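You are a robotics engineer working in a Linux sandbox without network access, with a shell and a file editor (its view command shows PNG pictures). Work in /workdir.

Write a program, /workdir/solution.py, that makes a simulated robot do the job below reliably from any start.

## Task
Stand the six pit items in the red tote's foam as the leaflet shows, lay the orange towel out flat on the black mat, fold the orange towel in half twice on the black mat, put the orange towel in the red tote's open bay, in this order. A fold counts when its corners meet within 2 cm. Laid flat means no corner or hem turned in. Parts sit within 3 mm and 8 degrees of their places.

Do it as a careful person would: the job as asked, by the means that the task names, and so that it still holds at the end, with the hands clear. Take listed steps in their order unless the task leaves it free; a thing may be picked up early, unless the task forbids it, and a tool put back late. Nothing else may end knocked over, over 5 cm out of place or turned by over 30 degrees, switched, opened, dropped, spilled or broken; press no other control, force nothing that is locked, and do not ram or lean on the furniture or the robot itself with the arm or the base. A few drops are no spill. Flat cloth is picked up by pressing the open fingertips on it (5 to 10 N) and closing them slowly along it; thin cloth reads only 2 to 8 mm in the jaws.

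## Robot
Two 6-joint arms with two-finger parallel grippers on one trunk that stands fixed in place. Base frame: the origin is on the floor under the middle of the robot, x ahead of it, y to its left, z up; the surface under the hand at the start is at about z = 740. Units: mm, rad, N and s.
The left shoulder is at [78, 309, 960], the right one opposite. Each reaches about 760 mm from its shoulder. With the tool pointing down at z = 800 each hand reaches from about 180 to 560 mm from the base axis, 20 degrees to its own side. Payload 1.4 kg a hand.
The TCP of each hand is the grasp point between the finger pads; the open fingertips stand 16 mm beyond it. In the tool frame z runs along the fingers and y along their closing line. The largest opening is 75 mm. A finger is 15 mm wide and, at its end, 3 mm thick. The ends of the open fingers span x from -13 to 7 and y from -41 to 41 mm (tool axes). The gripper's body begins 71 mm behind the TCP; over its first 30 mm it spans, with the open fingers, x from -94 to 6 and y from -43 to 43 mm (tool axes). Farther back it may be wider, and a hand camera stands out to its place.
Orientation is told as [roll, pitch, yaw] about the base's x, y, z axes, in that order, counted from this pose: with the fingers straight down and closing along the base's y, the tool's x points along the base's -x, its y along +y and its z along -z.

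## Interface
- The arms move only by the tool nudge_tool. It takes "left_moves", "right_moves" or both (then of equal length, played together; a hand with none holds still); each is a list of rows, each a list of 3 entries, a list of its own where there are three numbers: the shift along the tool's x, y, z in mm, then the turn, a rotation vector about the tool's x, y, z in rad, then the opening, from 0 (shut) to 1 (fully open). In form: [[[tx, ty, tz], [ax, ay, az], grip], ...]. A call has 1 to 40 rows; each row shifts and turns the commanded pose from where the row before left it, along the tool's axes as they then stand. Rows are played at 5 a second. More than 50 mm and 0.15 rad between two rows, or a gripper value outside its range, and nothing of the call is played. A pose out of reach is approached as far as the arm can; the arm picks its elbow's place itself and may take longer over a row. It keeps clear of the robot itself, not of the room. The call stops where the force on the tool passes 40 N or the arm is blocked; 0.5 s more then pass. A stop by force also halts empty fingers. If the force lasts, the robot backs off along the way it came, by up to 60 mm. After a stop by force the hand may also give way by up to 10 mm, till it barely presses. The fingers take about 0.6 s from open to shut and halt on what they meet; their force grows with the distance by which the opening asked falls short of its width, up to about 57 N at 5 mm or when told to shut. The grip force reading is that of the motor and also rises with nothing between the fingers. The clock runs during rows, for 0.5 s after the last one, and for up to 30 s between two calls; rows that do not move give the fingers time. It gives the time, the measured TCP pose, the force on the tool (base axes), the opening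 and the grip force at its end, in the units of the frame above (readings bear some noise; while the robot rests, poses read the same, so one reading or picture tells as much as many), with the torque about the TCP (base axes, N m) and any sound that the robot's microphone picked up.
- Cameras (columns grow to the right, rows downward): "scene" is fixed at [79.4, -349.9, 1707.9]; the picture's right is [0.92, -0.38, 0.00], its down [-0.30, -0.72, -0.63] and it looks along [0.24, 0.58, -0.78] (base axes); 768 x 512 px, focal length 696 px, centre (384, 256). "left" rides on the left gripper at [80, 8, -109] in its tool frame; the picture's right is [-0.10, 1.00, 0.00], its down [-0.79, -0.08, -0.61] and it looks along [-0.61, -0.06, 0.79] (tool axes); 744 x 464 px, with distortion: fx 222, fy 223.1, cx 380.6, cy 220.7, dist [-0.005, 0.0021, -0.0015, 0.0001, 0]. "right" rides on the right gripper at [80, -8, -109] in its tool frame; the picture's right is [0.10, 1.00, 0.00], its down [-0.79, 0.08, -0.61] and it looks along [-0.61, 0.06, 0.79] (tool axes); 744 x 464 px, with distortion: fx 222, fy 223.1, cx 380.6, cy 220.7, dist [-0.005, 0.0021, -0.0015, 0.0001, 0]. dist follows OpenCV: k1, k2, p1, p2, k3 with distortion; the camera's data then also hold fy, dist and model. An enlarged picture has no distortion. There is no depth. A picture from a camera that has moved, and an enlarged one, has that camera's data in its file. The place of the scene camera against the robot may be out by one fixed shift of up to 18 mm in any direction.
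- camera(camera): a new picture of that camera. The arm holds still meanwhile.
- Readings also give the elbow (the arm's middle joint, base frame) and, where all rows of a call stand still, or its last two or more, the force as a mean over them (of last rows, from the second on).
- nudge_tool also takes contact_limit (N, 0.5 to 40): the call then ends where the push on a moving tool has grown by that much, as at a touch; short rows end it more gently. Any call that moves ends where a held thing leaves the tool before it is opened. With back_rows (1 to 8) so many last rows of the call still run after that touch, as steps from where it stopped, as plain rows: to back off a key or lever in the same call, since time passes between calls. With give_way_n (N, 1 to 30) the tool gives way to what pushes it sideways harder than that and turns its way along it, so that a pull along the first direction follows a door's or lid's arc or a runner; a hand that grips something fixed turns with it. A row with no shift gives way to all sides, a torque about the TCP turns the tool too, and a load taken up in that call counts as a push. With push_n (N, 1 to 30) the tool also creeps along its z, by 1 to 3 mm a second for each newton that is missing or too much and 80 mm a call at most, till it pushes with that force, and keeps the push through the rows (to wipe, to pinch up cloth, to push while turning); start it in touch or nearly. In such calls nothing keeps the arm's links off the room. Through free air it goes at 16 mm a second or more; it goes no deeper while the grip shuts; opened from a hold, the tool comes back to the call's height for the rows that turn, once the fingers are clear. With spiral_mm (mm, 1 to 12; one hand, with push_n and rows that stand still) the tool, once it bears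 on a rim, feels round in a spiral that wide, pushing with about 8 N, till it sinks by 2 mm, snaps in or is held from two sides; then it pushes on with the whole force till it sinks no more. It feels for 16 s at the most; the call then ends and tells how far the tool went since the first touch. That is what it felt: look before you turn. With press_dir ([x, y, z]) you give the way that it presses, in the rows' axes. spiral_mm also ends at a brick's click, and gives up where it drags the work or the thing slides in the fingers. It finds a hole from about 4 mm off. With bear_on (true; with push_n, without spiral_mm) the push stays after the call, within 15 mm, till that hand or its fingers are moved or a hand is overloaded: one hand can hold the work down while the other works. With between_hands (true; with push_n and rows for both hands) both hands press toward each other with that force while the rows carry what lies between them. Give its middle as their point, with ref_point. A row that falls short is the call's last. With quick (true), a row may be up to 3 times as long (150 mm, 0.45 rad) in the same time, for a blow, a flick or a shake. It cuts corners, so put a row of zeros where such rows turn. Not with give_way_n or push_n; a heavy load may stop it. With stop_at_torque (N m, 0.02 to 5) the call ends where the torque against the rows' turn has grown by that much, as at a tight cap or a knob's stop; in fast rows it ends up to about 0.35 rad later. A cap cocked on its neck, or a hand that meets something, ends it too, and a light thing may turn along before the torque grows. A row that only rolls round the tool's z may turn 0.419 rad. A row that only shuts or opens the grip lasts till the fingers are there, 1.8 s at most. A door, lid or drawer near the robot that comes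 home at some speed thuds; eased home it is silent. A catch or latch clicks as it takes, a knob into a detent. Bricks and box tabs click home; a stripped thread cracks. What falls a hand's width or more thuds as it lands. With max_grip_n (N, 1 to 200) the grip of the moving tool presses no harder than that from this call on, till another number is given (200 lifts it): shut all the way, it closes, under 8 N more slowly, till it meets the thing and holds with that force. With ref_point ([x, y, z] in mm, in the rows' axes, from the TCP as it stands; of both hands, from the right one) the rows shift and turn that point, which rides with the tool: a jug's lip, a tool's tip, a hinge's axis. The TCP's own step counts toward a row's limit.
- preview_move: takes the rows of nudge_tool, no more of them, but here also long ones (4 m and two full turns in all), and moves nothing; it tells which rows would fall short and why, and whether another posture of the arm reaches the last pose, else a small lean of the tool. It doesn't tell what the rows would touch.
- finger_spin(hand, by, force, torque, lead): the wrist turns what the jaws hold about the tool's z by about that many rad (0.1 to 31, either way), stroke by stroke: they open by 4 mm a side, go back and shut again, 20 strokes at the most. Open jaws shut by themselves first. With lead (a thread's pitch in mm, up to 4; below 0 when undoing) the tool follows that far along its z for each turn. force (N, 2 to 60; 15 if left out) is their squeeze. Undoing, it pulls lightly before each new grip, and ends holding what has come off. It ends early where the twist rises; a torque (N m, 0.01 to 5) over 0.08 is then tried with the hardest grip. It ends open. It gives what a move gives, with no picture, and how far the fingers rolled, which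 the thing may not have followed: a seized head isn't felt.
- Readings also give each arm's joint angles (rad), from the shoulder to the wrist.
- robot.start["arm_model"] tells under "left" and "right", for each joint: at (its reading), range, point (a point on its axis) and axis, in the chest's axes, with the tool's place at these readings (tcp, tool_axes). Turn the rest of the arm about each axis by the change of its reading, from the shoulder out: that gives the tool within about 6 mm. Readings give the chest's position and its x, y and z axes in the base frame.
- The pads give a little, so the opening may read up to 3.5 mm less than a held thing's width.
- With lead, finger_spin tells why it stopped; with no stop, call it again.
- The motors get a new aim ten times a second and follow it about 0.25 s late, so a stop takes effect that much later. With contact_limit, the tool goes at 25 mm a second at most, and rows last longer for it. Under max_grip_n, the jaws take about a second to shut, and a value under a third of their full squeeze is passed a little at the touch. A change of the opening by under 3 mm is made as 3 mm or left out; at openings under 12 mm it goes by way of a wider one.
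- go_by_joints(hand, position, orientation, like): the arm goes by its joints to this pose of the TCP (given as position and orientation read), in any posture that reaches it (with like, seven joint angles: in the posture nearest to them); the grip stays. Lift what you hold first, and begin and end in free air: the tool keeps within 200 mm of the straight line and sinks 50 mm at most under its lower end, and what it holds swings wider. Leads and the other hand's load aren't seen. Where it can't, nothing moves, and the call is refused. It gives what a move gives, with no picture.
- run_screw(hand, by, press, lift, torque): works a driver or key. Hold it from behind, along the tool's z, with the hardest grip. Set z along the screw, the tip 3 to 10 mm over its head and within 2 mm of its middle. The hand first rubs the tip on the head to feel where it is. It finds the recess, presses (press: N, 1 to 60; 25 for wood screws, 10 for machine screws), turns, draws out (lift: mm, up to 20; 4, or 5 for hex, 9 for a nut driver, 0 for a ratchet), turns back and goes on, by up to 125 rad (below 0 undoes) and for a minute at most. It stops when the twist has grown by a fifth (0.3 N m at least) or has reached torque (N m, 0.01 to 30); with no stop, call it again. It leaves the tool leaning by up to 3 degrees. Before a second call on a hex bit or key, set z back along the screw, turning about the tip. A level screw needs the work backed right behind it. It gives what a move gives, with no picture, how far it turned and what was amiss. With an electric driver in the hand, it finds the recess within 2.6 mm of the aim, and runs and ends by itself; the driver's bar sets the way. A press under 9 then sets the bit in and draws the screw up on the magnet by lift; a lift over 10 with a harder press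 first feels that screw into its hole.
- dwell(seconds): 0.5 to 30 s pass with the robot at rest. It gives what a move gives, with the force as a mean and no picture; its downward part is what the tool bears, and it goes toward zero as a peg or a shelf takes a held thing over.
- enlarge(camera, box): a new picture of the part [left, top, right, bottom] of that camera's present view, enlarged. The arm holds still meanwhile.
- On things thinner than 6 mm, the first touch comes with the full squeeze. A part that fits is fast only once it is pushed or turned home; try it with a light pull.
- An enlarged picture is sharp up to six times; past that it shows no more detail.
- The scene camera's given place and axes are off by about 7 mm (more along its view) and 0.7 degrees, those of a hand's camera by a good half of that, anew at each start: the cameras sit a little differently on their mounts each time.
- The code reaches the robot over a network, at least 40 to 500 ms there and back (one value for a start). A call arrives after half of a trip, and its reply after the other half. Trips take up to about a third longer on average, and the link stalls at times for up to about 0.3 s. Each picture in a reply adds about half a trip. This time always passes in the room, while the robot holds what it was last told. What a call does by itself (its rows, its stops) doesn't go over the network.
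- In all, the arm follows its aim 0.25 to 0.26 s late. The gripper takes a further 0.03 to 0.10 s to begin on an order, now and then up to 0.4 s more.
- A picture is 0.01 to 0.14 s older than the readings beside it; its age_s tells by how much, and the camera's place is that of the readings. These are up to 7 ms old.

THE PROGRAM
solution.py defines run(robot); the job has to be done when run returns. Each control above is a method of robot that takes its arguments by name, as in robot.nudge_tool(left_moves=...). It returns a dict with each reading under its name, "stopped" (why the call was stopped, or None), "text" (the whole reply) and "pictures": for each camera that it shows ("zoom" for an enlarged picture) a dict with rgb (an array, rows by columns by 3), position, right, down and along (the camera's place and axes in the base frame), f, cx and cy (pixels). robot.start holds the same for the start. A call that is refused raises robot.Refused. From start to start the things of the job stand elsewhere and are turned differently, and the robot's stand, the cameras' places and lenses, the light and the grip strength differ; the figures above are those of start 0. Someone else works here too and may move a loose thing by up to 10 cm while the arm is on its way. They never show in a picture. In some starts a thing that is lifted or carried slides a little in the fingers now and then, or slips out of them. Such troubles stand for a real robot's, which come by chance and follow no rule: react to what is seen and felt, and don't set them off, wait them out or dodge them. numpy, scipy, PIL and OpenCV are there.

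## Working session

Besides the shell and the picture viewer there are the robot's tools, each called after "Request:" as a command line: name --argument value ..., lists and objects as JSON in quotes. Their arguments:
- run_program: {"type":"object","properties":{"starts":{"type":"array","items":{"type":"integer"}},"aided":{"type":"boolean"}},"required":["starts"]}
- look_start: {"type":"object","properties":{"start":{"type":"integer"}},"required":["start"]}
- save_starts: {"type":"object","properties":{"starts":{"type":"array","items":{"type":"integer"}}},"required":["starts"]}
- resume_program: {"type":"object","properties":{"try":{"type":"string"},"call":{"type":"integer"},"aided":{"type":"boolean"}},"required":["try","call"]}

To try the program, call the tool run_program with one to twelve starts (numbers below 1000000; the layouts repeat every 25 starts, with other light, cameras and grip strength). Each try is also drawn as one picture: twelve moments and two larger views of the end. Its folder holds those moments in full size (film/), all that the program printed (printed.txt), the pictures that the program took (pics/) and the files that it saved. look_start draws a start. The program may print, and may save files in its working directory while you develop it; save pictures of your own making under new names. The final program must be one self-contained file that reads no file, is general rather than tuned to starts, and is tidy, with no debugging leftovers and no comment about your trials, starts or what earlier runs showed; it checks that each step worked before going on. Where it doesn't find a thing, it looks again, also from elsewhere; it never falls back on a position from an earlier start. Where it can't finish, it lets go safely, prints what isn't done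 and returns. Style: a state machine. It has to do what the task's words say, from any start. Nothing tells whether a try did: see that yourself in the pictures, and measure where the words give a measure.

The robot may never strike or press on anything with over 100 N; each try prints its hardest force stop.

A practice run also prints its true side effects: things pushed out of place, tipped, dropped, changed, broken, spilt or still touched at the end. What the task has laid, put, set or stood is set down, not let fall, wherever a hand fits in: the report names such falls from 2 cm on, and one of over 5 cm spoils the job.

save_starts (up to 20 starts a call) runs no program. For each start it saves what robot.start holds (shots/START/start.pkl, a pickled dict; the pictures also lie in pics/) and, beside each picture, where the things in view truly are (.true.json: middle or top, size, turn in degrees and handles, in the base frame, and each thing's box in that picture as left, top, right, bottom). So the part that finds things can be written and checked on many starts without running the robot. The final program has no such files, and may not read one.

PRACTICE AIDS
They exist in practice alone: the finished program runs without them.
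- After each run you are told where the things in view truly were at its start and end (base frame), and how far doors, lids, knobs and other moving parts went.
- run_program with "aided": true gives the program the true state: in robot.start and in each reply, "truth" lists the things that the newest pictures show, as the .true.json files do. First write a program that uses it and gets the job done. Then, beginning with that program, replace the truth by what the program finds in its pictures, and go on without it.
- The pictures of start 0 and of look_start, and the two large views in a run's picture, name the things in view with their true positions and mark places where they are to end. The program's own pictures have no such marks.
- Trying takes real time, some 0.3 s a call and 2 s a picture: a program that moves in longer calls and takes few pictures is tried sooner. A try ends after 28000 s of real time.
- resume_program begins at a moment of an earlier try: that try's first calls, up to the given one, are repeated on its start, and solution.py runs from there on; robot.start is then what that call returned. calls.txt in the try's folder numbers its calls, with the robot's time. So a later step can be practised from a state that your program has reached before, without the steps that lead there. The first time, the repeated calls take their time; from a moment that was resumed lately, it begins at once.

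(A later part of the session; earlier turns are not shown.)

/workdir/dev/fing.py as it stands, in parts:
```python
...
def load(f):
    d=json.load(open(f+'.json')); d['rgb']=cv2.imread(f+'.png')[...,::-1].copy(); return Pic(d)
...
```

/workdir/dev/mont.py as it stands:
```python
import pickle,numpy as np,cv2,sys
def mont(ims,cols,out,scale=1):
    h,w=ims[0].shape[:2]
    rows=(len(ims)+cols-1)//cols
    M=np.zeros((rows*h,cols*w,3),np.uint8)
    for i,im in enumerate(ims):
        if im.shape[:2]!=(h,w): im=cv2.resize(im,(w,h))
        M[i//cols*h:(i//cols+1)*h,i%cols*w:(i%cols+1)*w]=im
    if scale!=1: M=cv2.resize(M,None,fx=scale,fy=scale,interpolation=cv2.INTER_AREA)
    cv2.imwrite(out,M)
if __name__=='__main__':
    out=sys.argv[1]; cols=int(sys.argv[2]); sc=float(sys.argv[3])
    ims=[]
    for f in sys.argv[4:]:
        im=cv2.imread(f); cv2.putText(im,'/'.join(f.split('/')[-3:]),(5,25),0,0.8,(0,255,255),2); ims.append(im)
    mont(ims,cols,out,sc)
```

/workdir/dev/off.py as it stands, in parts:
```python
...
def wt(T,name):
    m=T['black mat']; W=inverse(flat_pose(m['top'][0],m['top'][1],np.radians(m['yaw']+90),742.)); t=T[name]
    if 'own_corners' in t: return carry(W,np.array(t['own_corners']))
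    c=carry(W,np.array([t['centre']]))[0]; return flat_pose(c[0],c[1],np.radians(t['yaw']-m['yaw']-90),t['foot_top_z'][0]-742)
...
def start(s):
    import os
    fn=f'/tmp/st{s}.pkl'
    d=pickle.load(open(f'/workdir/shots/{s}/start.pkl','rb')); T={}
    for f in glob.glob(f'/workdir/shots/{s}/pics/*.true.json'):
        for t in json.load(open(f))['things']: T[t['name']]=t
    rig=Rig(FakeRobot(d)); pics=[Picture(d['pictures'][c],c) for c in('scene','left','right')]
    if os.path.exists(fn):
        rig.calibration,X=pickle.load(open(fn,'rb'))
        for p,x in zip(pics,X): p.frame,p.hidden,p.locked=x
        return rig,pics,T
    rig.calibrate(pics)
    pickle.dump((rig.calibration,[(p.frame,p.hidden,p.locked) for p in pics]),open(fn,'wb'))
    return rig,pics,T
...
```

```bash
cd /workdir; cat src/25_station.py src/90_main.py
```

```text
# ---------------------------------------------------------------- the mat, the tote and the calibration

MAT_HALF = np.array([165.0, 230.0])
MAT_CORNERS = at_height(np.array([(1, 1), (-1, 1), (-1, -1), (1, -1)]) * MAT_HALF, 0.0)
MAT_LINE_HALF = np.array([157.15, 222.0])
MAT_HEIGHT = 742.0
TOTE_HALF = np.array([150.0, 130.0])
TOTE_BESIDE_MAT = np.array([-10.0, -390.0])
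RIM_TOP, FOAM_TOP, POCKET_FLOOR, BAY_FLOOR = 26.0, 24.0, 12.0, 2.0
BAY_MIDDLE, BAY_HALF = np.array([46.5, 0.0]), np.array([100.0, 127.0])
FOAM_MIDDLE, FOAM_HALF = np.array([-102.0, 0.0]), np.array([45.0, 126.8])
POCKET_GAP = 0.7
# Middle in the tote's frame, then the radius or the half sides of what belongs there.
POCKETS = {"pink grease pot": ((-78, -60), (14,)), "purple step gauge": ((-78, 35), (7, 40)),
           "blue cleaner bottle": ((-120, 42), (10.5,)), "yellow oil bottle": ((-120, 92), (13,)),
           "green battery tin": ((-120, -78), (16, 28)), "clear wheel tube": ((-120, -12), (16,))}
RED_LINE, TOTE_RIM, FOAM_EDGE, POCKET_RIM, POCKET_FOOT = range(5)


def ring(count):
    angles = np.arange(count) * 2 * np.pi / count
    return np.column_stack([np.cos(angles), np.sin(angles)])


def outline(half, spacing, inset=0.0):
    """Points and outward normals round a circle (one half size) or a rectangle (two)."""
    if len(half) == 1:
        normals = ring(int(2 * np.pi * half[0] / spacing))
        return normals * half[0], normals
    points, normals = [], []
    for normal in ring(4).round():
        along = normal[::-1]
        end = abs(along @ half) - inset
        for t in np.linspace(-end, end, max(2, int(2 * end / spacing))):
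            points.append(normal * half + t * along)
            normals.append(normal)
    return np.array(points), np.array(normals)


def station_model(filled):
    """Edge points, their outward normals and kinds; all but the red line are in the tote's frame."""
    parts = [(RED_LINE, (0, 0), 0.1, outline(MAT_LINE_HALF, 9, 8)),
             (TOTE_RIM, (0, 0), RIM_TOP, outline(TOTE_HALF, 12, 14)),
             (FOAM_EDGE, FOAM_MIDDLE, FOAM_TOP + 0.8, outline(FOAM_HALF, 9, 10))]
    for name, (middle, half) in POCKETS.items():
        if name not in filled:
            edge = outline(np.add(half, POCKET_GAP), 4.5, 4)
            parts += [(POCKET_RIM, middle, FOAM_TOP, edge), (POCKET_FOOT, middle, POCKET_FLOOR, edge)]
    return (np.vstack([at_height(edge[0] + middle, z) for _, middle, z, edge in parts]),
            np.vstack([at_height(edge[1], 0.0) for *_, edge in parts]),
            np.concatenate([np.full(len(edge[0]), kind) for kind, *_, edge in parts]))


def station_edges(picture, tote, model, change):
    """The station's edges as the camera, moved by change[:6], sees them with the tote moved by the rest."""
    def placed(d, points, kinds):
        return np.where((kinds == RED_LINE)[:, None], points, carry(flat_pose(*(tote + d[6:])), points))

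    local, outward, kinds = model
    frame = twisted(picture.frame, change)
    points = placed(change, local, kinds)
    outward = placed(change, local + outward, kinds) - points
    normals, scale = image_normals(lambda p: picture.project(p, frame), points, np.cross(UP, outward), outward)
    view = frame[:3, 3] - points
    facing = np.sum(view * outward, 1) / view[:, 2]
    seen = picture.shows(picture.project(points, frame)) & (scale > 0.12)
    seen &= (kinds != TOTE_RIM) | (facing < 0)
    seen &= (kinds != POCKET_RIM) | (facing > 0.02)
    seen &= (kinds != POCKET_FOOT) | ((facing * scale < -0.35) & (length(view[:, :2]) < 0.7 * view[:, 2]))
    local, kinds, scale = local[seen], kinds[seen], scale[seen]

    def respond(pixels, directions, steps):
        red = picture.profiles(picture.red, pixels, directions, steps)
        grey = picture.profiles(picture.grey, pixels, directions, steps)
        strength = rise(np.where((kinds >= POCKET_RIM)[:, None], grey, red))
        strength[kinds == TOTE_RIM] *= -1
        widths = np.where(kinds == RED_LINE, np.clip(np.rint(scale * 4), 2, 24), 0)
        for width in set(widths) - {0}:
            strength[widths == width] = -2.5 * width ** 2 * gaussian_filter1d(red[widths == width], width, order=2)
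        return strength

    return [Edges(lambda d: picture.project(placed(d, local, kinds), twisted(picture.frame, d)),
                  normals[seen], respond, np.maximum(1.0, scale * np.where(kinds == FOAM_EDGE, 0.9, 0.45)))]


def finger_edges(picture, mount, opening, change):
    """The straight edges of both fingers, as seen from the camera's mount moved by change."""
    lines = np.array([[(6.5, 2.3, 8.3), (6.5, 6.1, -13)], [(6.5, 7.3, -17), (6.5, 17.0, -40)],
                      [(2, 0, 16), (-5, 0, 16)], [(-7.8, 0, 14.65), (-27.8, 0, -7.25)]])
    share = np.linspace(0, 1, 12)[:, None, None]
    points = (lines[:, 0] + share * (lines[:, 1] - lines[:, 0])).reshape(-1, 3) + [0, opening / 2, 0]
    tangents = np.tile(unit(lines[:, 1] - lines[:, 0]), (len(share), 1))
    points, tangents = (np.vstack([rows, rows * [1, -1, 1]]) for rows in (points, tangents))
    frame = twisted(mount, change)
    seen = picture.within(picture.project(points, frame))
    normals, _ = image_normals(lambda p: picture.project(p, frame), points[seen], tangents[seen], UP)
    return [Edges(lambda d: picture.project(points[seen], twisted(mount, d)), normals,
                  lambda *where: any_step(picture, *where), max(1.0, picture.focal[0] / 500))]


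def station_guesses(picture):
    """Likely poses (x, y, yaw) of the mat in the base frame, from where the picture is red."""
    cell, half = 8.0, 72
    x, y = np.meshgrid(np.arange(-450, 1400, cell), np.arange(-1200, 1200, cell), indexing="ij")
    pixels = picture.project(np.stack([x, y, np.full_like(x, MAT_HEIGHT + 8)], -1), picture.stated)
    inside = picture.within(pixels)
    area = np.float32(picture.red > 18 + 0.15 * picture.grey)
    line = cv2.morphologyEx(cv2.GaussianBlur(picture.red, (0, 0), 0.8), cv2.MORPH_TOPHAT, np.ones((9, 9)))
    line = cv2.dilate(np.float32((line > 16) & (picture.red > 0)), np.ones((5, 5)))
    area, line = (np.float32(picture.sample(image, pixels) * inside) for image in (area, line))
    line = cv2.GaussianBlur(line, (0, 0), 1.5)
    grid = (np.moveaxis(np.indices((2 * half + 1,) * 2), 0, -1) - half) * cell
    found = []
    for yaw in np.radians(np.arange(-100, 100, 4)):
        local = grid @ turn_about(2, yaw)[:2, :2]
        off_line = (abs(local) - MAT_LINE_HALF).max(-1)
        off_bay = (abs(local - TOTE_BESIDE_MAT - BAY_MIDDLE) - BAY_HALF).max(-1)
        score = 0
        for image, on, off in ((line, abs(off_line) < 6, abs(abs(off_line) - 35) < 6),
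                               (area, off_bay < 0, abs(off_bay - 35) < 20)):
            score = score + cv2.matchTemplate(image, np.float32(on / on.sum() - off / off.sum()), cv2.TM_CCORR)
        i, j = np.unravel_index(score.argmax(), score.shape)
        found.append((score[i, j], x[i + half, 0], y[0, j + half], yaw))
    return [guess[1:] for guess in sorted(found, reverse=True)[:3]]


class Calibration:
    """Kalman filter over the robot's stand, the tote's place, the cameras' mounts and the arms' errors."""

    JOINT_AXES = (2, 1, 1, 1, 0, 2)
    LINK_MASSES = (0, 1.5, 1.0, 0.5, 0.4, 0.7)
    PLAY = np.r_[[0.002] * 3, [0.004] * 3, [0.5] * 3]

    def __init__(self, mat, gaze=UP):
        links = [np.r_[np.where(np.arange(3) == axis, 0.025, 0.004), [1.2] * 3] for axis in self.JOINT_AXES]
        doubts = {"stand": [0.002, 0.002, 0.06, 25, 25, 3], "tote": [6, 6, 0.02], "scene": [0.009] * 3 + [12] * 3}
        for hand in HANDS:
            doubts[hand, "links"] = np.r_[np.concatenate(links), [0.004] * 6, [0.004] * 6]
            doubts[hand, "play"] = self.PLAY
            doubts[hand, "mount"] = [0.005] * 3 + [3.0] * 3
        ends = np.cumsum([len(doubt) for doubt in doubts.values()])
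        self.part = {name: slice(end - len(doubt), end) for (name, doubt), end in zip(doubts.items(), ends)}
        self.cov = np.diag(np.concatenate(list(doubts.values())) ** 2)
        self.mean = np.zeros(len(self.cov))
        self.mean[self.part["tote"]] = [*TOTE_BESIDE_MAT, 0]
        self.first_stand = inverse(flat_pose(*mat, MAT_HEIGHT))
        self.last_seen = {hand: np.zeros(6) for hand in HANDS}
        self.gaze = gaze
        self.settled = False

    def __getitem__(self, name):
        return self.mean[self.part[name]]

    @property
    def base(self):
        """The base frame's pose in the world."""
        return twisted(np.eye(4), self["stand"]) @ self.first_stand

    @property
    def tote(self):
        return flat_pose(*self["tote"])

    def mount(self, hand):
        return twisted(camera_mount(hand), self[hand, "mount"])

    def error_slopes(self, hand, q):
        """How the link errors (offsets, sag, backlash) and the passing play twist the tool, in base axes."""
        frames = link_frames(hand, q)
        places = np.array([frame[:3, 3] for frame in frames])
        middles = (places[:-1] + places[1:]) / 2
        links, joints, loads = [], [], []
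        for i, (frame, axis) in enumerate(zip(frames, self.JOINT_AXES)):
            turn = frame[:3, :3]
            links.append(np.block([[turn, np.zeros((3, 3))], [np.cross(turn.T, places[6] - places[i]).T, turn]]))
            joints.append(links[-1][:, axis])
            loads.append(np.cross(self.LINK_MASSES[i:] @ (middles[i:] - places[i]), UP) @ turn[:, axis] / 100)
        joints, loads = np.array(joints).T, np.array(loads)
        return (np.hstack(links + [joints * loads, joints * np.tanh(loads / 0.15)]),
                np.hstack([joints, np.eye(6)[:, 3:]]))

    def play_left(self, hand, q):
        return np.exp(-length(q - self.last_seen[hand]) / 1.5 - 0.03)

    def error(self, hand, q):
        links, play = self.error_slopes(hand, q)
        return links @ self[hand, "links"] + play @ self[hand, "play"] * self.play_left(hand, q) / np.exp(-0.03)

    def true_pose(self, hand, read, q):
        return self.base @ twisted(read, self.error(hand, q))

    def reading_for(self, hand, tool):
        """What the arm reads when its tool truly is at this world pose."""
        wanted = read = inverse(self.base) @ tool
        for _ in range(2):
            read = twisted(wanted, -self.error(hand, solve_joints(hand, read)[0]))
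        return read

    def slope(self, name):
        return np.eye(len(self.mean))[self.part[name]]

    def absorb(self, slope, fit):
        prior = slope @ self.cov @ slope.T
        gain = np.linalg.solve(prior, slope @ self.cov).T
        self.mean += gain @ fit.change
        self.cov -= gain @ (prior - fit.cov) @ gain.T
        self.cov = (self.cov + self.cov.T) / 2

    def loosen(self, name, doubt):
        self.cov[self.part[name], self.part[name]] += np.diag(np.square(doubt))

    def move_tote(self, place):
        self.mean[self.part["tote"]] = place
        self.loosen("tote", [6, 6, 0.04])

    def see_fingers(self, picture, opening):
        slope = self.slope((picture.camera, "mount"))
        mount = self.mount(picture.camera)
        fit = fit_edges(lambda d: finger_edges(picture, mount, opening, d), slope @ self.cov @ slope.T)
        if fit.share > 0.7:
            self.absorb(slope, fit)
        return fit.share > 0.7

    def camera_frame(self, picture, read, q):
        """The camera's world pose, and the slope of its twist against the filter's state."""
        def lever(turn, origin):
            return np.block([[turn, np.zeros((3, 3))], [np.cross(turn.T, frame[:3, 3] - origin).T, turn]])

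        name, base = picture.camera, self.base
        if name == "scene":
            frame = base @ twisted(picture.stated, self["scene"])
            slope = lever(base[:3, :3], frame[:3, 3]) @ self.slope("scene")
        else:
            tool = self.true_pose(name, read, q)
            frame = tool @ self.mount(name)
            links, play = self.error_slopes(name, q)
            slope = (lever(base[:3, :3], tool[:3, 3])
                     @ (links @ self.slope((name, "links")) + play @ self.slope((name, "play")))
                     + lever(tool[:3, :3], frame[:3, 3]) @ self.slope((name, "mount")))
        return frame, slope + lever(np.eye(3), self["stand"][3:]) @ self.slope("stand")

    def see_station(self, picture, read=None, q=None, filled=()):
        """Matches the mat and the tote in the picture, learns from it and sets the picture's pose."""
        if picture.camera != "scene":
            kept, part = self.play_left(picture.camera, q), self.part[picture.camera, "play"]
            self.mean[part] *= kept
            self.cov[part] *= kept
            self.cov[:, part] *= kept
            self.loosen((picture.camera, "play"), self.PLAY * np.sqrt(1 - kept ** 2))
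            self.last_seen[picture.camera] = q
        else:
            self.loosen("scene", np.repeat([0.002, 1.5], 3) * (1 + 8 * length(picture.stated[:3, 2] - self.gaze)))
            self.gaze = picture.stated[:3, 2]
        picture.frame, slope = self.camera_frame(picture, read, q)
        slope = np.vstack([slope, self.slope("tote")])
        model = station_model(filled)

        def match(tote, doubt):
            cov = slope @ self.cov @ slope.T + np.diag(np.r_[np.zeros(6), doubt] ** 2)
            return fit_edges(lambda d: station_edges(picture, tote, model, d), cov)

        fit = match(self["tote"], np.zeros(3))
        if self.settled and fit.share < 0.7:
            moved = self["tote"] + match(self["tote"], [40, 40, 0.15]).change[6:]
            second = match(moved, [6, 6, 0.04])
            if second.share > 0.75 and second.matched > max(60, fit.matched + 30):
                self.move_tote(moved)
                fit = second
        picture.locked = fit.matched >= 25 and fit.share > 0.45
        picture.merit = fit.matched * fit.share
        if picture.locked:
            self.absorb(slope, fit)
            picture.frame = twisted(picture.frame, fit.change)
        return fit


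def find_mat(pictures):
    """The mat's rough pose in the base frame, from the best match of the station in any of the pictures."""
    best, most = None, 50
    for picture in pictures:
        for guess in station_guesses(picture):
            calibration = Calibration(guess)
            picture.frame = calibration.base @ picture.stated
            doubt = np.r_[[0.025 if picture.camera == "scene" else 0.05] * 3, [12] * 3, 8, 8, 0.02]
            model = station_model(())
            fit = fit_edges(lambda d: station_edges(picture, calibration["tote"], model, d), np.diag(doubt ** 2))
            merit = fit.matched * fit.share * (2 if picture.camera == "scene" else 1)
            if merit > most:
                best, most = guess, merit
    return best
# ---------------------------------------------------------------- the state machine

class Settler:
    """States that find the mat and the tote and calibrate the hands' cameras."""

    def __init__(self, rig):
        self.rig = rig
        self.done = False

    def undone(self):
        return [] if self.done else ["find the mat and the tote"]

    def begin(self):
        rig = self.rig
        if not rig.calibrate([rig.snapshot(camera) for camera in ("scene",) + HANDS]):
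            raise StepFailed("no picture shows the mat and the tote")
        return self.look_at_fingers

    def look_at_fingers(self):
        rig = self.rig
        for hand in HANDS:
            tips = np.vstack([finger_points(rig.width(hand), side)[:24] for side in (1, -1)])
            rig.calibration.see_fingers(rig.look(hand, carry(rig.tool(hand), tips)), rig.width(hand))
        self.done = True
        return None

    def recover(self):
        """Raises the hands a little, for another view."""
        rig = self.rig
        rig.play({hand: between(rig.aim[hand], shifted(rig.aim[hand], 40 * UP), 20) for hand in HANDS})
        return self.begin


def run_states(machine, patience):
    """Steps through a machine's states; after a failed step it goes on with the machine's recovery."""
    state = machine.begin
    while state is not None and patience > 0:
        try:
            state = state()
        except StepFailed as failure:
            print(f"Setback: {failure}.")
            state, patience = machine.recover, patience - 1


def free_hands(rig):
    for hand in HANDS if rig.calibration is not None else ():
        try:
            rig.let_go(hand)
        except StepFailed as failure:
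            print(f"Setback: {failure}.")


def run(robot):
    rig = Rig(robot)
    machines = [(Settler(rig), 4), (Packer(rig), 30)]
    for machine, patience in machines:
        run_states(machine, patience)
        if machine.undone():
            free_hands(rig)
            break
    undone = [step for machine, _ in machines for step in machine.undone()]
    print("Not done: " + "; ".join(undone) + "." if undone else "The pit kit is packed.")
```

```bash
cd /workdir; cat dev/tw.py dev/harness.py dev/e7.py dev/full.py dev/L dev/show.py; sed -n '/TOWEL_HUES/p' src/35_finding.py; sed -n '/^def towel_heap/,$p' src/35_finding.py; sed -n '/^def likeness/,/^def /p' src/35_finding.py
```

```text
def prep(robot):
    rig=Rig(robot); rig.filled=set(ITEMS)
    run_states(Settler(rig),2)
    P=Packer(rig)
    for h in HANDS: rig.look(h)
    for it in ITEMS.values(): P.note(it,P.pocket(it))
    return rig
def tw(tag=''):
    c,o=wtruth('orange towel'); dbg('TOWEL',tag,c.astype(int).tolist(),o,'sides',length(c-np.roll(c,1,0)).round(),'diag',length(c[:2]-c[2:]).round()); return c
def film(rig,tag='',cam='scene'):
    p=rig.look(cam); return tw(tag)
def best_tool(rig,hand,point,closing=None,opening=30,tip=True,sym=True):
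    """tool pose with fingertips' middle at point"""
    az=np.radians(np.arange(-180,180,10)) if closing is None else closing+np.pi/2+np.array([0,np.pi])
    az,lean=[g.ravel() for g in np.meshgrid(az,np.radians(np.arange(-20,56,5)))]
    T=pose(point,tool_turn(az,lean))@pose([0,0,-16])
    c=rig.pose_costs(hand,shifted(T,8*UP),opening); k=c.argmin(); dbg('tool',hand,np.degrees(az[k]),np.degrees(lean[k]),c[k]); return T[k]
def pinch(rig,hand,T,opening=30,push=6):
    rig.go(hand,shifted(T,70*UP),opening=opening); rig.look(hand)
    rig.settle(hand,shifted(T,25*UP),within=3,tries=3)
    rig.lower(hand,shifted(T,-3*UP),limit=6)
    dbg('tip',carry(rig.tool(hand),np.array([[0,0,16.]]))[0])
    down=(-rig.tool(hand)[2,:3]).tolist()
    rig.play({hand:[rig.aim[hand]]*9},{hand:np.r_[opening,opening,np.linspace(opening,0,7)]},push_n=push,press_dir=down,max_grip_n=200)
    dbg('tip',carry(rig.tool(hand),np.array([[0,0,16.]]))[0],'width',rig.width(hand))
def tip(rig,h): return carry(rig.tool(h),np.array([[0,0,16.]]))[0]
def trial(rig,h,k,u,inb,ang,opening,push,rows,watch=None,lean=0.,roll=0.,back=True):
    c=wtruth('orange towel')[0][k]; p=at_height(c+inb*u,0.)
    az=heading(u)+np.radians(ang)+np.pi/2; r=heading(p-rig.root(h)); flip=abs(wrap(az-r))>np.pi/2; az+=np.pi*flip
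    T=pose(p,tool_turn(az,lean)@turn_about(0,roll*(-1 if flip else 1)))@pose([0,0,-16])
    rig.hang_free(h); rig.move(h,shifted(T,35*UP),opening=opening); rig.look(h)
    rig.settle(h,shifted(T,25*UP),within=3,tries=2)
    rig.lower(h,shifted(T,-6*UP),limit=5); t0=tip(rig,h)
    rig.play({h:[rig.aim[h]]*(rows+1)},{h:np.linspace(opening,0,rows+1)},push_n=push,press_dir=(-rig.tool(h)[2,:3]).tolist(),max_grip_n=200)
    t1=tip(rig,h); w=rig.width(h)
    if watch: rig.look(watch,t1+np.array([[40,40,0],[-40,-40,40]]),margin=3)
    rig.shift(h,65*UP,speed=15); rig.look(h); t2=tip(rig,h); c2=wtruth('orange towel')[0][k]
    if watch: rig.look(watch,t1+np.array([[40,40,0],[-40,-40,60]]),margin=3)
    dbg('TRIAL',k,'inb',inb,'ang',ang,'open',opening,'push',push,'rows',rows,'lean',lean,'roll',roll,'| miss',(t1-p).round(),'z0',t0[2],'w',w,rig.width(h),'corner-tip',(c2-t2).round(),'z',t2[2])
    if rig.width(h)>1 and back:
        rig.hang_free(h); rig.move(h,shifted(T,12*UP),speed=10); rig.grip(h,opening,rows=3); rig.shift(h,50*UP); rig.look(h)
def pinch(rig,h,T,opening=55,push=8,rows=9):
    rig.travel(h,shifted(T,50*UP),opening=opening); rig.look(h)
    rig.settle(h,shifted(T,25*UP),within=3,tries=2)
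    rig.lower(h,shifted(T,-4*UP),limit=12)
    t0=tip(rig,h); a=rig.aim[h]
    s=rig.play({h:[shifted(a,-0.2*i*UP) for i in range(1,rows+3)]},{h:np.r_[opening,np.linspace(opening,0,rows+1)]},push_n=push,press_dir=(-rig.tool(h)[2,:3]).tolist(),max_grip_n=200)
    if s: rig.grip(h,0)
    dbg('PINCH',h,'z0',t0[2],'miss',tip(rig,h)-carry(T,np.array([[0,0,16.]]))[0],'width',rig.width(h),s)
def both(rig,x,y,z,half,lean,n,az=0):
    ways={}
    for h in HANDS:
        a=rig.tool(h); b=pose([x,y+SIDE[h]*half,z],tool_turn(az,lean)); t=twist_between(a,b)
        ways[h]=[twisted(a,t*(i+1)/n) for i in range(n)]
    rig.follow(ways); dbg('apart',length((rig.tool('left')-rig.tool('right'))[:3,3]))
def top(rig,h='left',tag=''):
    rig.go(h,rig.viewpoint(h,np.array([-20,-20.,0]),420),opening=0); rig.look(h); return tw(tag)
def tool_at(rig,h,p,az,lean): return pose(p,tool_turn(az,lean))@pose([0,0,-16])
def arc(rig,h,T,p1,height,endz=14,speed=18,R1=None):
    p0=carry(T,np.array([[0,0,16.]]))[0]; R1=T[:3,:3] if R1 is None else R1
    rig.shift(h,45*UP,speed=15); rig.hang_free(h); z0=tip(rig,h)[2]
    s=np.linspace(0,1,60)[1:]; u=(1-np.cos(np.pi*s))/2
    P=p0+u[:,None]*(p1-p0); P[:,2]=np.maximum(height*np.sin(np.pi*s)+endz*s,z0*(s<.5))
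    R=from_rotvec(u[:,None]*to_rotvec(R1@T[:3,:3].T))@T[:3,:3]
    tools=pose(P,R)@pose([0,0,-16])
    rig.pass_through(h,np.array([rig.aim[h]]+[rig.calibration.reading_for(h,t) for t in tools[:30]]),speed); film(rig,'top')
    rig.pass_through(h,np.array([rig.aim[h]]+[rig.calibration.reading_for(h,t) for t in tools[30:]]),speed); dbg('tip',tip(rig,h),'for',p1); film(rig,'end')
def free(rig,h,o=50):
    rig.play({h:[shifted(rig.aim[h],z*UP) for z in (.3,.6,.9,1.2,15,40,70,100)]},{h:[o/3,2*o/3]+[o]*6})
import sys, os, time, pickle, traceback, io
class Spy:
    def __init__(s, robot):
        s.r = robot; s.start = robot.start; s.Refused = robot.Refused; s.n = 0; s.truth = {}; s.t0=time.time(); s.rig=None
        s.upd(robot.start); s.log=open('log.txt','w',buffering=1)
    def upd(s, r):
        for t in r.get('truth') or []: s.truth[t['name']] = t
    def __getattr__(s, name):
        def f(**k):
            t = time.time(); r = getattr(s.r, name)(**k); s.n += 1; s.upd(r)
            o = f'  [{s.n}] {name} '
            for h in ('left','right'):
                if h+'_moves' in k and name=='nudge_tool':
                    o += f"{h[0]}x{len(k[h+'_moves'])} p{r[h+'_position']} F{r[h+'_wrist_force']} w{r[h+'_gripper_width']} g{r[h+'_grip_force']} "
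            o += ' '.join(f'{a}={b}' for a, b in k.items() if not a.endswith('_moves'))
            extra=[l for l in r['text'].split('\n') if not l.startswith(('left_','right_','time_s','chest','taken','enlarged','head pan')) and 'joints allow' not in l]
            s.log.write(o + f" t={r.get('time_s')} real={time.time()-t:.1f} {r['stopped'] or ''} {extra or ''}\n")
            return r
        return f
SPY=None
def dbg(*a): SPY.log.write(' '.join(str(np.round(x,2) if isinstance(x,(np.ndarray,float)) else x) for x in a)+'\n')
def keep(name,obj): pickle.dump(obj,open(name+'.pkl','wb'))
def picdump(p): return dict(camera=p.camera,rgb=p.rgb.astype(np.uint8),focal=p.focal,centre=p.centre,dist=p.dist,frame=p.frame,hidden=p.hidden,locked=p.locked)
def wtruth(name):
    if name not in SPY.truth or 'black mat' not in SPY.truth: return None
    m=SPY.truth['black mat']; W=inverse(flat_pose(m['top'][0],m['top'][1],np.radians(m['yaw']+90),742.)); t=SPY.truth[name]
    if 'own_corners' in t: return carry(W,np.array(t['own_corners'])).round(), t['lies_open']
    return carry(W,np.array([t['centre']]))[0].round(1), t['yaw']-m['yaw']-90, t['tilt']
_see=Calibration.see_station
def _see2(self,p,*a,**k):
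    f=_see(self,p,*a,**k)
    if SPY and SPY.n: dbg(f'     fix {p.camera} {f.matched} {f.share:.2f} d',np.degrees(f.change[:3]).round(1),f.change[3:6].round(1),'sd',np.sqrt(np.diag(f.cov))[3:6].round(1),'tote',self['tote'].round(2))
    return f
Calibration.see_station=_see2
_reg=Rig.register
def _reg2(self,p,*a,**k):
    _reg(self,p,*a,**k)
    d=picdump(p); d['truth']=dict(SPY.truth); d['base']=self.calibration.base
    d['tools']={h:self.tool(h) for h in HANDS}; d['widths']={h:self.width(h) for h in HANDS}; d['tote']=self.calibration.tote
    d['rgb']=cv2.imencode('.png',d['rgb'])[1]; d['hidden']=cv2.imencode('.png',d['hidden'])[1]
    keep(f'p{SPY.n:03d}_{p.camera}',d)
    return p
Rig.register=_reg2
_init=Rig.__init__
def _init2(self,robot): _init(self,robot); SPY.rig=self
Rig.__init__=_init2
def harness(fn):
    def run(robot):
        global SPY
        np.set_printoptions(suppress=True,linewidth=200)
        SPY = Spy(robot); out=sys.stdout; sys.stdout=SPY.log
        try: fn(SPY)
        except Exception: SPY.log.write(traceback.format_exc()); out.write(traceback.format_exc()[-200:])
        sys.stdout=out; [print(l.strip()[:150]) for l in open('log.txt') if l.startswith(('Setback','Not done','The pit'))]; print('real %.0f s'%(time.time()-SPY.t0))
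    return run
@harness
def run(robot):
    rig=prep(robot); c=film(rig,'start'); m=c.mean(0)
    u=unit(np.array([-.86,-.5,0]))
    rig.go('right',pose([40,-90,90],tool_turn(0.9,0.7)),opening=75)
    rig.go('left',pose(c[3]+90*UP,tool_turn(0,0)),opening=75); rig.look('left'); rig.look('right')
    for a in [(45,0,70,8,12),(12,0,50,8,10),(35,90,50,8,10),(25,90,70,8,12),(30,45,45,8,10),(20,0,70,5,6)]:
        trial(rig,'left',3,u,*a,watch='right')
def _trace(cls):
    for n,f in list(vars(cls).items()):
        if n in('begin','choose','search','hover','pick','carry_over','insert','set_down','release','draw_tote_out','finish','slide_tote_back','recover','put_aside'):
            def g(self,f=f,n=n):
                it=getattr(self,'item',None); dbg('STATE',n,it.name if it else '',wtruth(it.name) if it else ''); return f(self)
            setattr(cls,n,g)
_trace(Packer)
_plan=Packer.plan
def _plan2(self,*a):
    t=time.time(); tr=_plan(self,*a); T=tr.start@tr.grasp; E=tr.end@tr.grasp
    dbg('PLAN',self.item.name,tr.hand,'lean',np.degrees(np.arcsin(-T[2,0])),np.degrees(np.arcsin(-E[2,0])),'w',tr.width,tr.into_pocket,tr.start[:3,3],tr.start[2,:3],'->',tr.end[:3,3],tr.end[2,:3],time.time()-t); return tr
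Packer.plan=_plan2
_fi=fit_item
def fit_item(p,it,F,cov):
    G,fit=_fi(p,it,F,cov)
    who=sys._getframe(1).f_code.co_name
    if who!='find_item': dbg('    ',who,it.name,fit.matched,fit.share,np.degrees(fit.change[:3]),fit.change[3:],'mid',carry(G,np.array([[0,0,it.height/2]]))[0],'tilt',np.degrees(np.arccos(min(1,G[2,2]))),wtruth(it.name))
    return G,fit
_fd=find_item
def find_item(p,it,tote,tipped=False,expected=None):
    c,F=_fd(p,it,tote,tipped,expected)
    if tipped: dbg('     find',it.name,c,*(() if F is None else (carry(F,np.array([[0,0,it.height/2]]))[0],F[2,:3])),wtruth(it.name))
    return c,F
_run=run
@harness
def run(robot):
    _run(robot)
#!/bin/bash
grep -v "camera=\|fix \|^ *[~^]*$" /workdir/runs/$1*/log.txt | sed 's/press_dir=\[[^]]*\]//;s/nudge_tool//;s/the force on the tool changed.*/CONTACT/;s/; the commanded pose.*//;s/max_grip_n=[0-9]*//' | cut -c1-${2:-170}
import sys,glob,re
from off import *
def show(run,pat='',cols=3,scale=0.6,marks=True):
    ims=[]
    for f in sorted(glob.glob(f'/workdir/runs/{run}*/p*.pkl')):
        if not re.search(pat,f.split('/')[-1]): continue
        p=loadpic(f); im=bgr(p)
        if marks and 'orange towel' in p.d['truth'] and 'black mat' in p.d['truth']:
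            for i,u in enumerate(p.project(wt(p.d['truth'],'orange towel'))):
                cv2.circle(im,np.int32(u).tolist(),4,(0,255,0),1); cv2.putText(im,str(i),np.int32(u+[5,-5]).tolist(),0,0.6,(0,255,0),1)
        cv2.putText(im,f.split('/')[-1][:-4],(5,22),0,0.7,(0,255,255),2); ims.append(im)
    mont(ims,cols,'/tmp/m.png',scale); print(len(ims))
if __name__=='__main__':
    a=sys.argv; show(a[1],a[2] if len(a)>2 else '',int(a[3]) if len(a)>3 else 3,float(a[4]) if len(a)>4 else 0.6)
TOWEL_HUES = (12, 38, 0.3)
        orange = cv2.dilate(likeness(picture, TOWEL_HUES), np.ones((7, 7)))
def towel_heap(pictures):
    """The crumpled towel as an obstacle: where all the pictures that show the place are orange."""
    grid = np.stack(np.meshgrid(np.arange(-220, 221, 5.0), np.arange(-280, 321, 5.0)), -1)
    votes = np.zeros(grid.shape[:2])
    for picture in pictures:
        pixels = picture.project(at_height(grid, 12.0))
        orange = cv2.dilate(likeness(picture, TOWEL_HUES), np.ones((7, 7)))
        votes += picture.shows(pixels) * np.where(picture.sample(orange, pixels) > 0.5, 1, -1)
    count, labels, stats, _ = cv2.connectedComponentsWithStats(np.uint8(votes > 0))
    if count < 2 or stats[1:, 4].max() < 100:
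        return None
    return Heap(cv2.convexHull(np.float32(grid[labels == 1 + stats[1:, 4].argmax()]))[:, 0], 85.0)
def likeness(picture, hues):
    """How much each pixel has the colour, from 0 to 1."""
    hue, saturation, value = cv2.split(cv2.cvtColor(cv2.GaussianBlur(picture.rgb, (0, 0), 0.8), cv2.COLOR_RGB2HSV))
    if not hues:
        mat = picture.project(at_height(np.random.default_rng(0).uniform(-1, 1, (3000, 2)) * MAT_HALF, 0.0))
        mat = picture.sample(value, mat)[picture.shows(mat)]
        dark = np.percentile(mat, 35) if len(mat) > 20 else 50
        return np.float32(np.clip((value * (1 - saturation) - dark) / (20 + 1.2 * dark) - 0.3, 0, 1) * (saturation < 0.4))
    first, last, least = hues
    return np.float32(((hue > first) & (hue < last)) * np.clip((saturation - least) / 0.12 + 0.5, 0, 1)
                      * np.clip(saturation * value / 10 - 0.8, 0, 1))


def silhouette(picture, item, frame):
```

```bash
cd /workdir/dev; ./L 019 | grep -v "^ *\[" ; cat e6.py | head -60; ls ../runs/019_start2/*.pkl | xargs -n1 basename | tr '\n' ' '; python3 show.py 019 'scene' 4 0.5
```

```text
TOWEL start [[43, 107, 5], [-39, -132, 3], [-148, -138, 3], [70, 75, 5]] 0.38 sides [ 42. 253. 109. 305.] diag [311. 234.]
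tool right 70.71 0.0 0.03
PINCH right z0 16.84 miss [11.44 -1.12 16.5 ] width 3.7 None
TOWEL 100 [[41, 106, 5], [-38, -132, 3], [-114, -141, 57], [69, 75, 5]] 0.36 sides [ 42. 251.  94. 288.] diag [296. 233.]
tool left -16.7 0.0 0.01
PINCH left z0 6.79 miss [ 2.93 -2.72  4.  ] width 4.2 None
TOWEL 100 [[39, 117, 5], [-37, -130, 3], [-113, -141, 59], [52, 49, 40]] 0.34 sides [ 78. 258.  95. 252.] diag [304. 203.]
apart 222.37
TOWEL up [[-28, 159, 132], [-3, -190, 114], [28, -124, 367], [28, 84, 359]] 0.23 sides [246. 350. 263. 208.] diag [372. 369.]
apart 258.72
TOWEL 130 [[-42, 173, 134], [-15, -192, 100], [29, -139, 353], [29, 103, 362]] 0.24 sides [249. 368. 262. 242.] diag [388. 397.]
apart 293.0
TOWEL 150 [[-29, 162, 129], [-14, -200, 119], [32, -154, 378], [28, 122, 366]] 0.17 sides [247. 362. 267. 276.] diag [407. 408.]
apart 308.27
TOWEL 170 [[-31, 163, 128], [-14, -199, 123], [27, -156, 385], [29, 129, 365]] 0.15 sides [247. 362. 269. 286.] diag [414. 410.]
apart 295.55
TOWEL far [[113, 140, 96], [133, -217, 117], [160, -155, 378], [177, 121, 345]] 0.16 sides [258. 358. 270. 278.] diag [411. 410.]
apart 292.22
TOWEL far [[100, 159, 34], [121, -204, 27], [163, -157, 288], [162, 121, 276]] 0.16 sides [253. 364. 269. 278.] diag [410. 411.]
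apart 288.18
TOWEL near [[76, 183, 3], [109, -213, 3], [-85, -158, 29], [-97, 125, 13]] 0.75 sides [183. 397. 203. 284.] diag [378. 396.]
TOWEL free [[76, 184, 3], [109, -213, 3], [-149, -136, 4], [-197, 143, 1]] 0.89 sides [276. 398. 269. 283.] diag [391. 469.]
@harness
def run(robot):
    rig=prep(robot); c=film(rig,'start'); m=c.mean(0)
    rig.rest('left'); u=unit(np.array([1,-.35,0]))
    T=best_tool(rig,'right',at_height(c[2]+35*u+[-5,-16,0],0.),closing=heading(u)); pinch(rig,'right',T,50); rig.look('right')
    rig.shift('right',90*UP,speed=20); rig.hang_free('right'); c=film(rig,'100')
    u=unit(np.array([-.3,-1,0]))
    T=best_tool(rig,'left',at_height(c[3]+35*u+[-15,4,0],0.),closing=heading(u)); pinch(rig,'left',T,50); rig.look('left')
    rig.shift('left',90*UP,speed=20); rig.hang_free('left'); film(rig,'100')
    if min(rig.width(h) for h in HANDS)<1: return
    both(rig,0,-30,380,110,0.8,16); film(rig,'up')
    for half in (130,150,170,190):
        both(rig,0,-30,380,half,0.8,3); film(rig,half)
        if length((rig.tool('left')-rig.tool('right'))[:3,3])<2*half-12: break
    rig.look('left'); rig.look('right')
    half=length((rig.tool('left')-rig.tool('right'))[:3,3])/2-5
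    both(rig,150,-30,350,half,1.0,8); film(rig,'far')
    both(rig,130,-30,290,half,0.9,4); film(rig,'far')
    both(rig,-130,-30,30,half,0.3,20); film(rig,'near')
    rig.play({h:[rig.aim[h]]*3 for h in HANDS},{h:[20,35,50] for h in HANDS})
    for h in HANDS: rig.shift(h,100*UP)
    c=film(rig,'free'); m=c.mean(0)
    rig.rest('right'); rig.go('left',rig.viewpoint('left',m,350),opening=75); rig.look('left'); rig.look('left',m+at_height(ring(8)*260,0.))
p003_left.pkl p003_right.pkl p003_scene.pkl p004_left.pkl p005_right.pkl p006_left.pkl p007_right.pkl p008_scene.pkl p011_right.pkl p016_right.pkl p018_scene.pkl p020_left.pkl p025_left.pkl p027_scene.pkl p029_scene.pkl p031_scene.pkl p033_scene.pkl p035_scene.pkl p036_left.pkl p037_right.pkl p039_scene.pkl p041_scene.pkl p043_scene.pkl p047_scene.pkl p050_left.pkl p051_left.pkl 12
```

View /tmp/m.png

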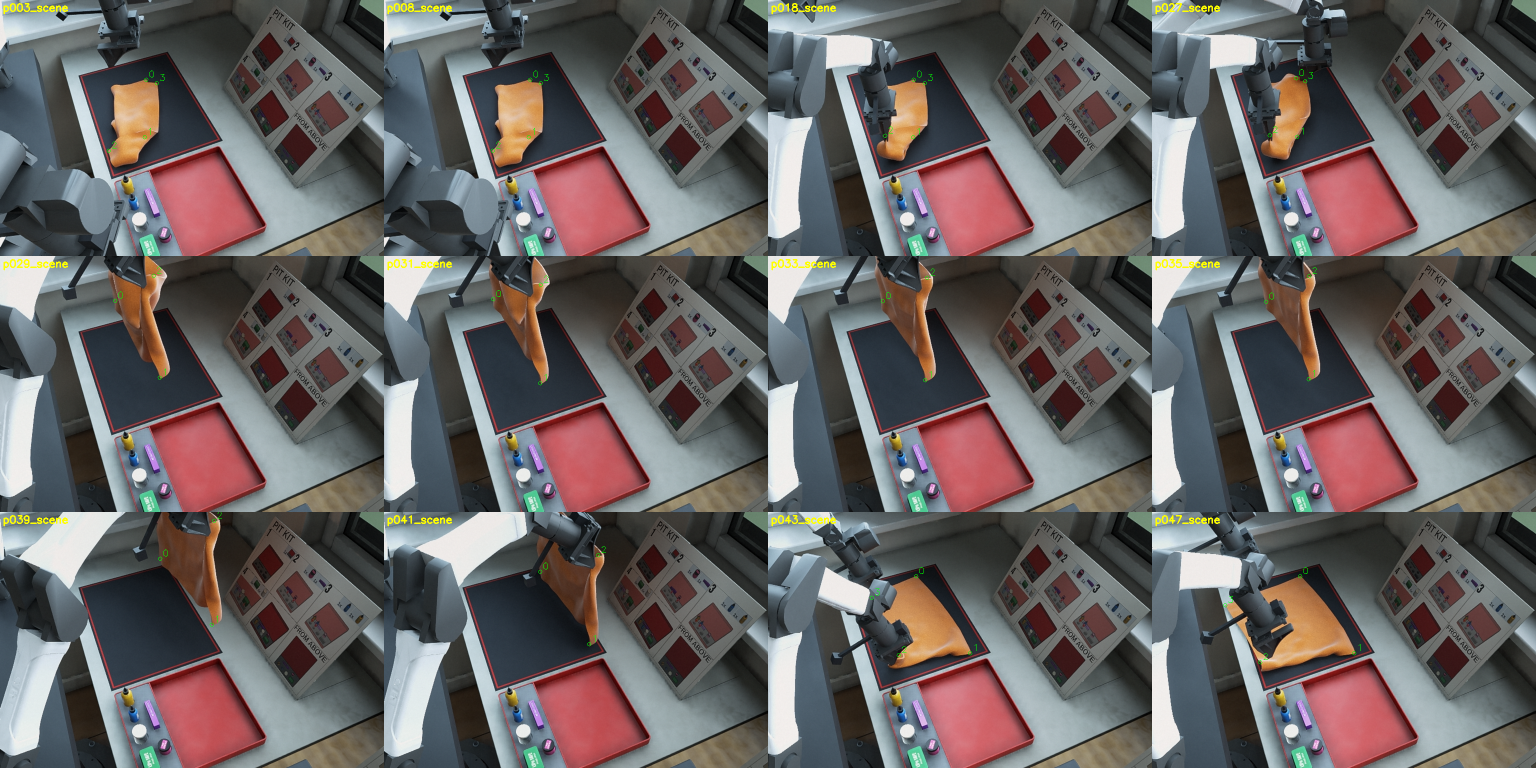

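```bash
cd /workdir/dev; cat off.py; cat > t_heap.py <<'E'
import json,glob,numpy as np,cv2
from off import *
ims=[]
for s in range(25):
    best=None
    for f in glob.glob(f'/workdir/shots/{s}/pics/*.true.json'):
        t=json.load(open(f)); t=t if isinstance(t,list) else t.get('things',t)
        d={x['name']:x for x in t}
        if 'orange towel' in d and 'black mat' in d:
            b=d['orange towel']['box']; a=(b[2]-b[0])*(b[3]-b[1])*(3 if 'scene' in f else 1)
            if best is None or a>best[0]: best=(a,f,d,b)
    if best is None: print(s,'none'); continue
    a,f,d,b=best; print(s,wt(d,'orange towel').astype(int).tolist(),d['orange towel']['lies_open'])
    im=cv2.imread(f.replace('.true.json','.png')); c=np.array([b[0]+b[2],b[1]+b[3]])/2; r=max(b[2]-b[0],b[3]-b[1])*.6
    M=np.array([[110/r,0,110-c[0]*110/r],[0,110/r,110-c[1]*110/r]]); im=cv2.warpAffine(im,M,(220,220),flags=cv2.INTER_CUBIC); cv2.putText(im,str(s),(3,15),0,.6,(0,255,255),2); ims.append(im)
print(d['orange towel'])
mont(ims,7,'/tmp/m.png',1)
E
python3 t_heap.py
```

```text
import pickle,json,glob,time,sys
from lib import *
from mont import mont
np.set_printoptions(suppress=True,linewidth=200)
def wt(T,name):
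    m=T['black mat']; W=inverse(flat_pose(m['top'][0],m['top'][1],np.radians(m['yaw']+90),742.)); t=T[name]
    if 'own_corners' in t: return carry(W,np.array(t['own_corners']))
    c=carry(W,np.array([t['centre']]))[0]; return flat_pose(c[0],c[1],np.radians(t['yaw']-m['yaw']-90),t['foot_top_z'][0]-742)
class FakeRobot:
    Refused=ValueError
    def __init__(s,d): s.start=d
def start(s):
    import os
    fn=f'/tmp/st{s}.pkl'
    d=pickle.load(open(f'/workdir/shots/{s}/start.pkl','rb')); T={}
    for f in glob.glob(f'/workdir/shots/{s}/pics/*.true.json'):
        for t in json.load(open(f))['things']: T[t['name']]=t
    rig=Rig(FakeRobot(d)); pics=[Picture(d['pictures'][c],c) for c in('scene','left','right')]
    if os.path.exists(fn):
        rig.calibration,X=pickle.load(open(fn,'rb'))
        for p,x in zip(pics,X): p.frame,p.hidden,p.locked=x
        return rig,pics,T
    rig.calibrate(pics)
    pickle.dump((rig.calibration,[(p.frame,p.hidden,p.locked) for p in pics]),open(fn,'wb'))
    return rig,pics,T
def loadpic(f):
    d=pickle.load(open(f,'rb'))
    p=Picture(dict(rgb=cv2.imdecode(d['rgb'],1),f=d['focal'][0],fy=d['focal'][1],cx=d['centre'][0]+.5,cy=d['centre'][1]+.5,dist=d['dist'],right=[1,0,0],down=[0,1,0],along=[0,0,1],position=[0,0,0]),d['camera'])
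    p.frame=d['frame']; p.hidden=cv2.imdecode(d['hidden'],0); p.locked=d['locked']; p.d=d
    return p
def bgr(p): return np.ascontiguousarray(p.rgb[...,::-1].astype(np.uint8))Traceback (most recent call last):
  File "/workdir/dev/t_heap.py", line 10, in <module>
    b=d['orange towel']['box']; a=(b[2]-b[0])*(b[3]-b[1])*(3 if 'scene' in f else 1)
      ~~~~~~~~~~~~~~~~~^^^^^^^
KeyError: 'box'
```

```bash
cd /workdir/dev; python3 -c "
import json
for t in json.load(open('/workdir/shots/1/pics/000_scene.true.json'))['things']:
    if 'towel' in t['name']: print(t)
"
```

```text
{'name': 'orange towel', 'centre': [433.0, 266.0, 767.0], 'corners': [[523.0, 288.0, 775.0], [516.0, 368.0, 758.0], [351.0, 321.0, 753.0], [425.0, 148.0, 763.0]], 'top_z': 825.0, 'own_corners': [[349.0, 308.0, 745.0], [451.0, 195.0, 745.0], [368.0, 248.0, 761.0], [529.0, 362.0, 749.0]], 'lies_open': 0.22, 'box': [197, 188, 299, 260]}
```

```bash
cd /workdir/dev; sed -i "s/if 'orange towel' in d and 'black mat' in d:/if 'orange towel' in d and 'black mat' in d and 'box' in d['orange towel']:/" t_heap.py; python3 t_heap.py | cut -c1-100
```

```text
0 [[-93, 137, 3], [6, 31, 3], [-75, 83, 23], [81, 200, 8]] 0.22
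1 [[-86, 148, 3], [16, 35, 3], [-67, 88, 19], [94, 202, 7]] 0.22
2 [[-62, 150, 3], [42, 38, 3], [-39, 90, 27], [116, 207, 4]] 0.22
3 [[-50, 110, 3], [42, -8, 3], [-22, 62, 62], [130, 155, 3]] 0.21
4 [[-93, 137, 3], [7, 31, 3], [-74, 83, 23], [82, 200, 8]] 0.22
5 [[-121, 140, 3], [-20, 29, 4], [-99, 85, 24], [58, 196, 11]] 0.22
6 [[-93, 137, 3], [7, 31, 3], [-74, 82, 23], [81, 200, 8]] 0.22
7 [[-86, 150, 3], [14, 36, 4], [-66, 91, 25], [95, 200, 7]] 0.22
8 [[-70, 148, 3], [19, 28, 3], [-59, 86, 25], [112, 186, 7]] 0.22
9 [[-93, 137, 3], [7, 31, 3], [-74, 82, 23], [81, 200, 8]] 0.22
10 [[-93, 137, 3], [7, 31, 3], [-74, 83, 23], [82, 200, 8]] 0.22
11 [[-93, 137, 3], [6, 31, 3], [-75, 83, 23], [81, 200, 8]] 0.22
12 [[-74, 152, 3], [25, 38, 3], [-55, 94, 26], [104, 205, 11]] 0.22
13 [[-93, 137, 3], [6, 31, 3], [-74, 82, 23], [81, 200, 8]] 0.22
14 [[-84, 133, 3], [25, 28, 3], [-61, 69, 23], [90, 201, 8]] 0.22
15 [[-119, 131, 3], [-16, 22, 3], [-97, 73, 25], [59, 185, 3]] 0.22
16 [[-27, 125, 3], [80, 18, 3], [-4, 66, 25], [151, 186, 11]] 0.22
17 [[-94, 132, 3], [9, 21, 3], [-72, 79, 23], [85, 189, 7]] 0.21
18 [[-145, 148, 3], [-49, 32, 3], [-128, 89, 26], [36, 195, 7]] 0.22
19 [[-93, 137, 3], [6, 31, 3], [-75, 83, 23], [81, 200, 8]] 0.22
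20 [[-125, 114, 3], [-12, 15, 3], [-98, 59, 24], [48, 188, 12]] 0.22
21 [[-127, 145, 3], [-23, 37, 3], [-105, 47, 76], [49, 207, 3]] 0.22
22 [[-34, 142, 3], [66, 30, 3], [-16, 80, 23], [145, 198, 8]] 0.22
23 [[-46, 145, 3], [53, 31, 3], [-27, 86, 27], [132, 198, 11]] 0.22
24 [[-92, 153, 3], [12, 42, 3], [-70, 92, 24], [85, 211, 5]] 0.22
{'name': 'orange towel', 'centre': [429.0, 272.0, 767.0], 'corners': [[519.0, 297.0, 771.0], [508.0,
```

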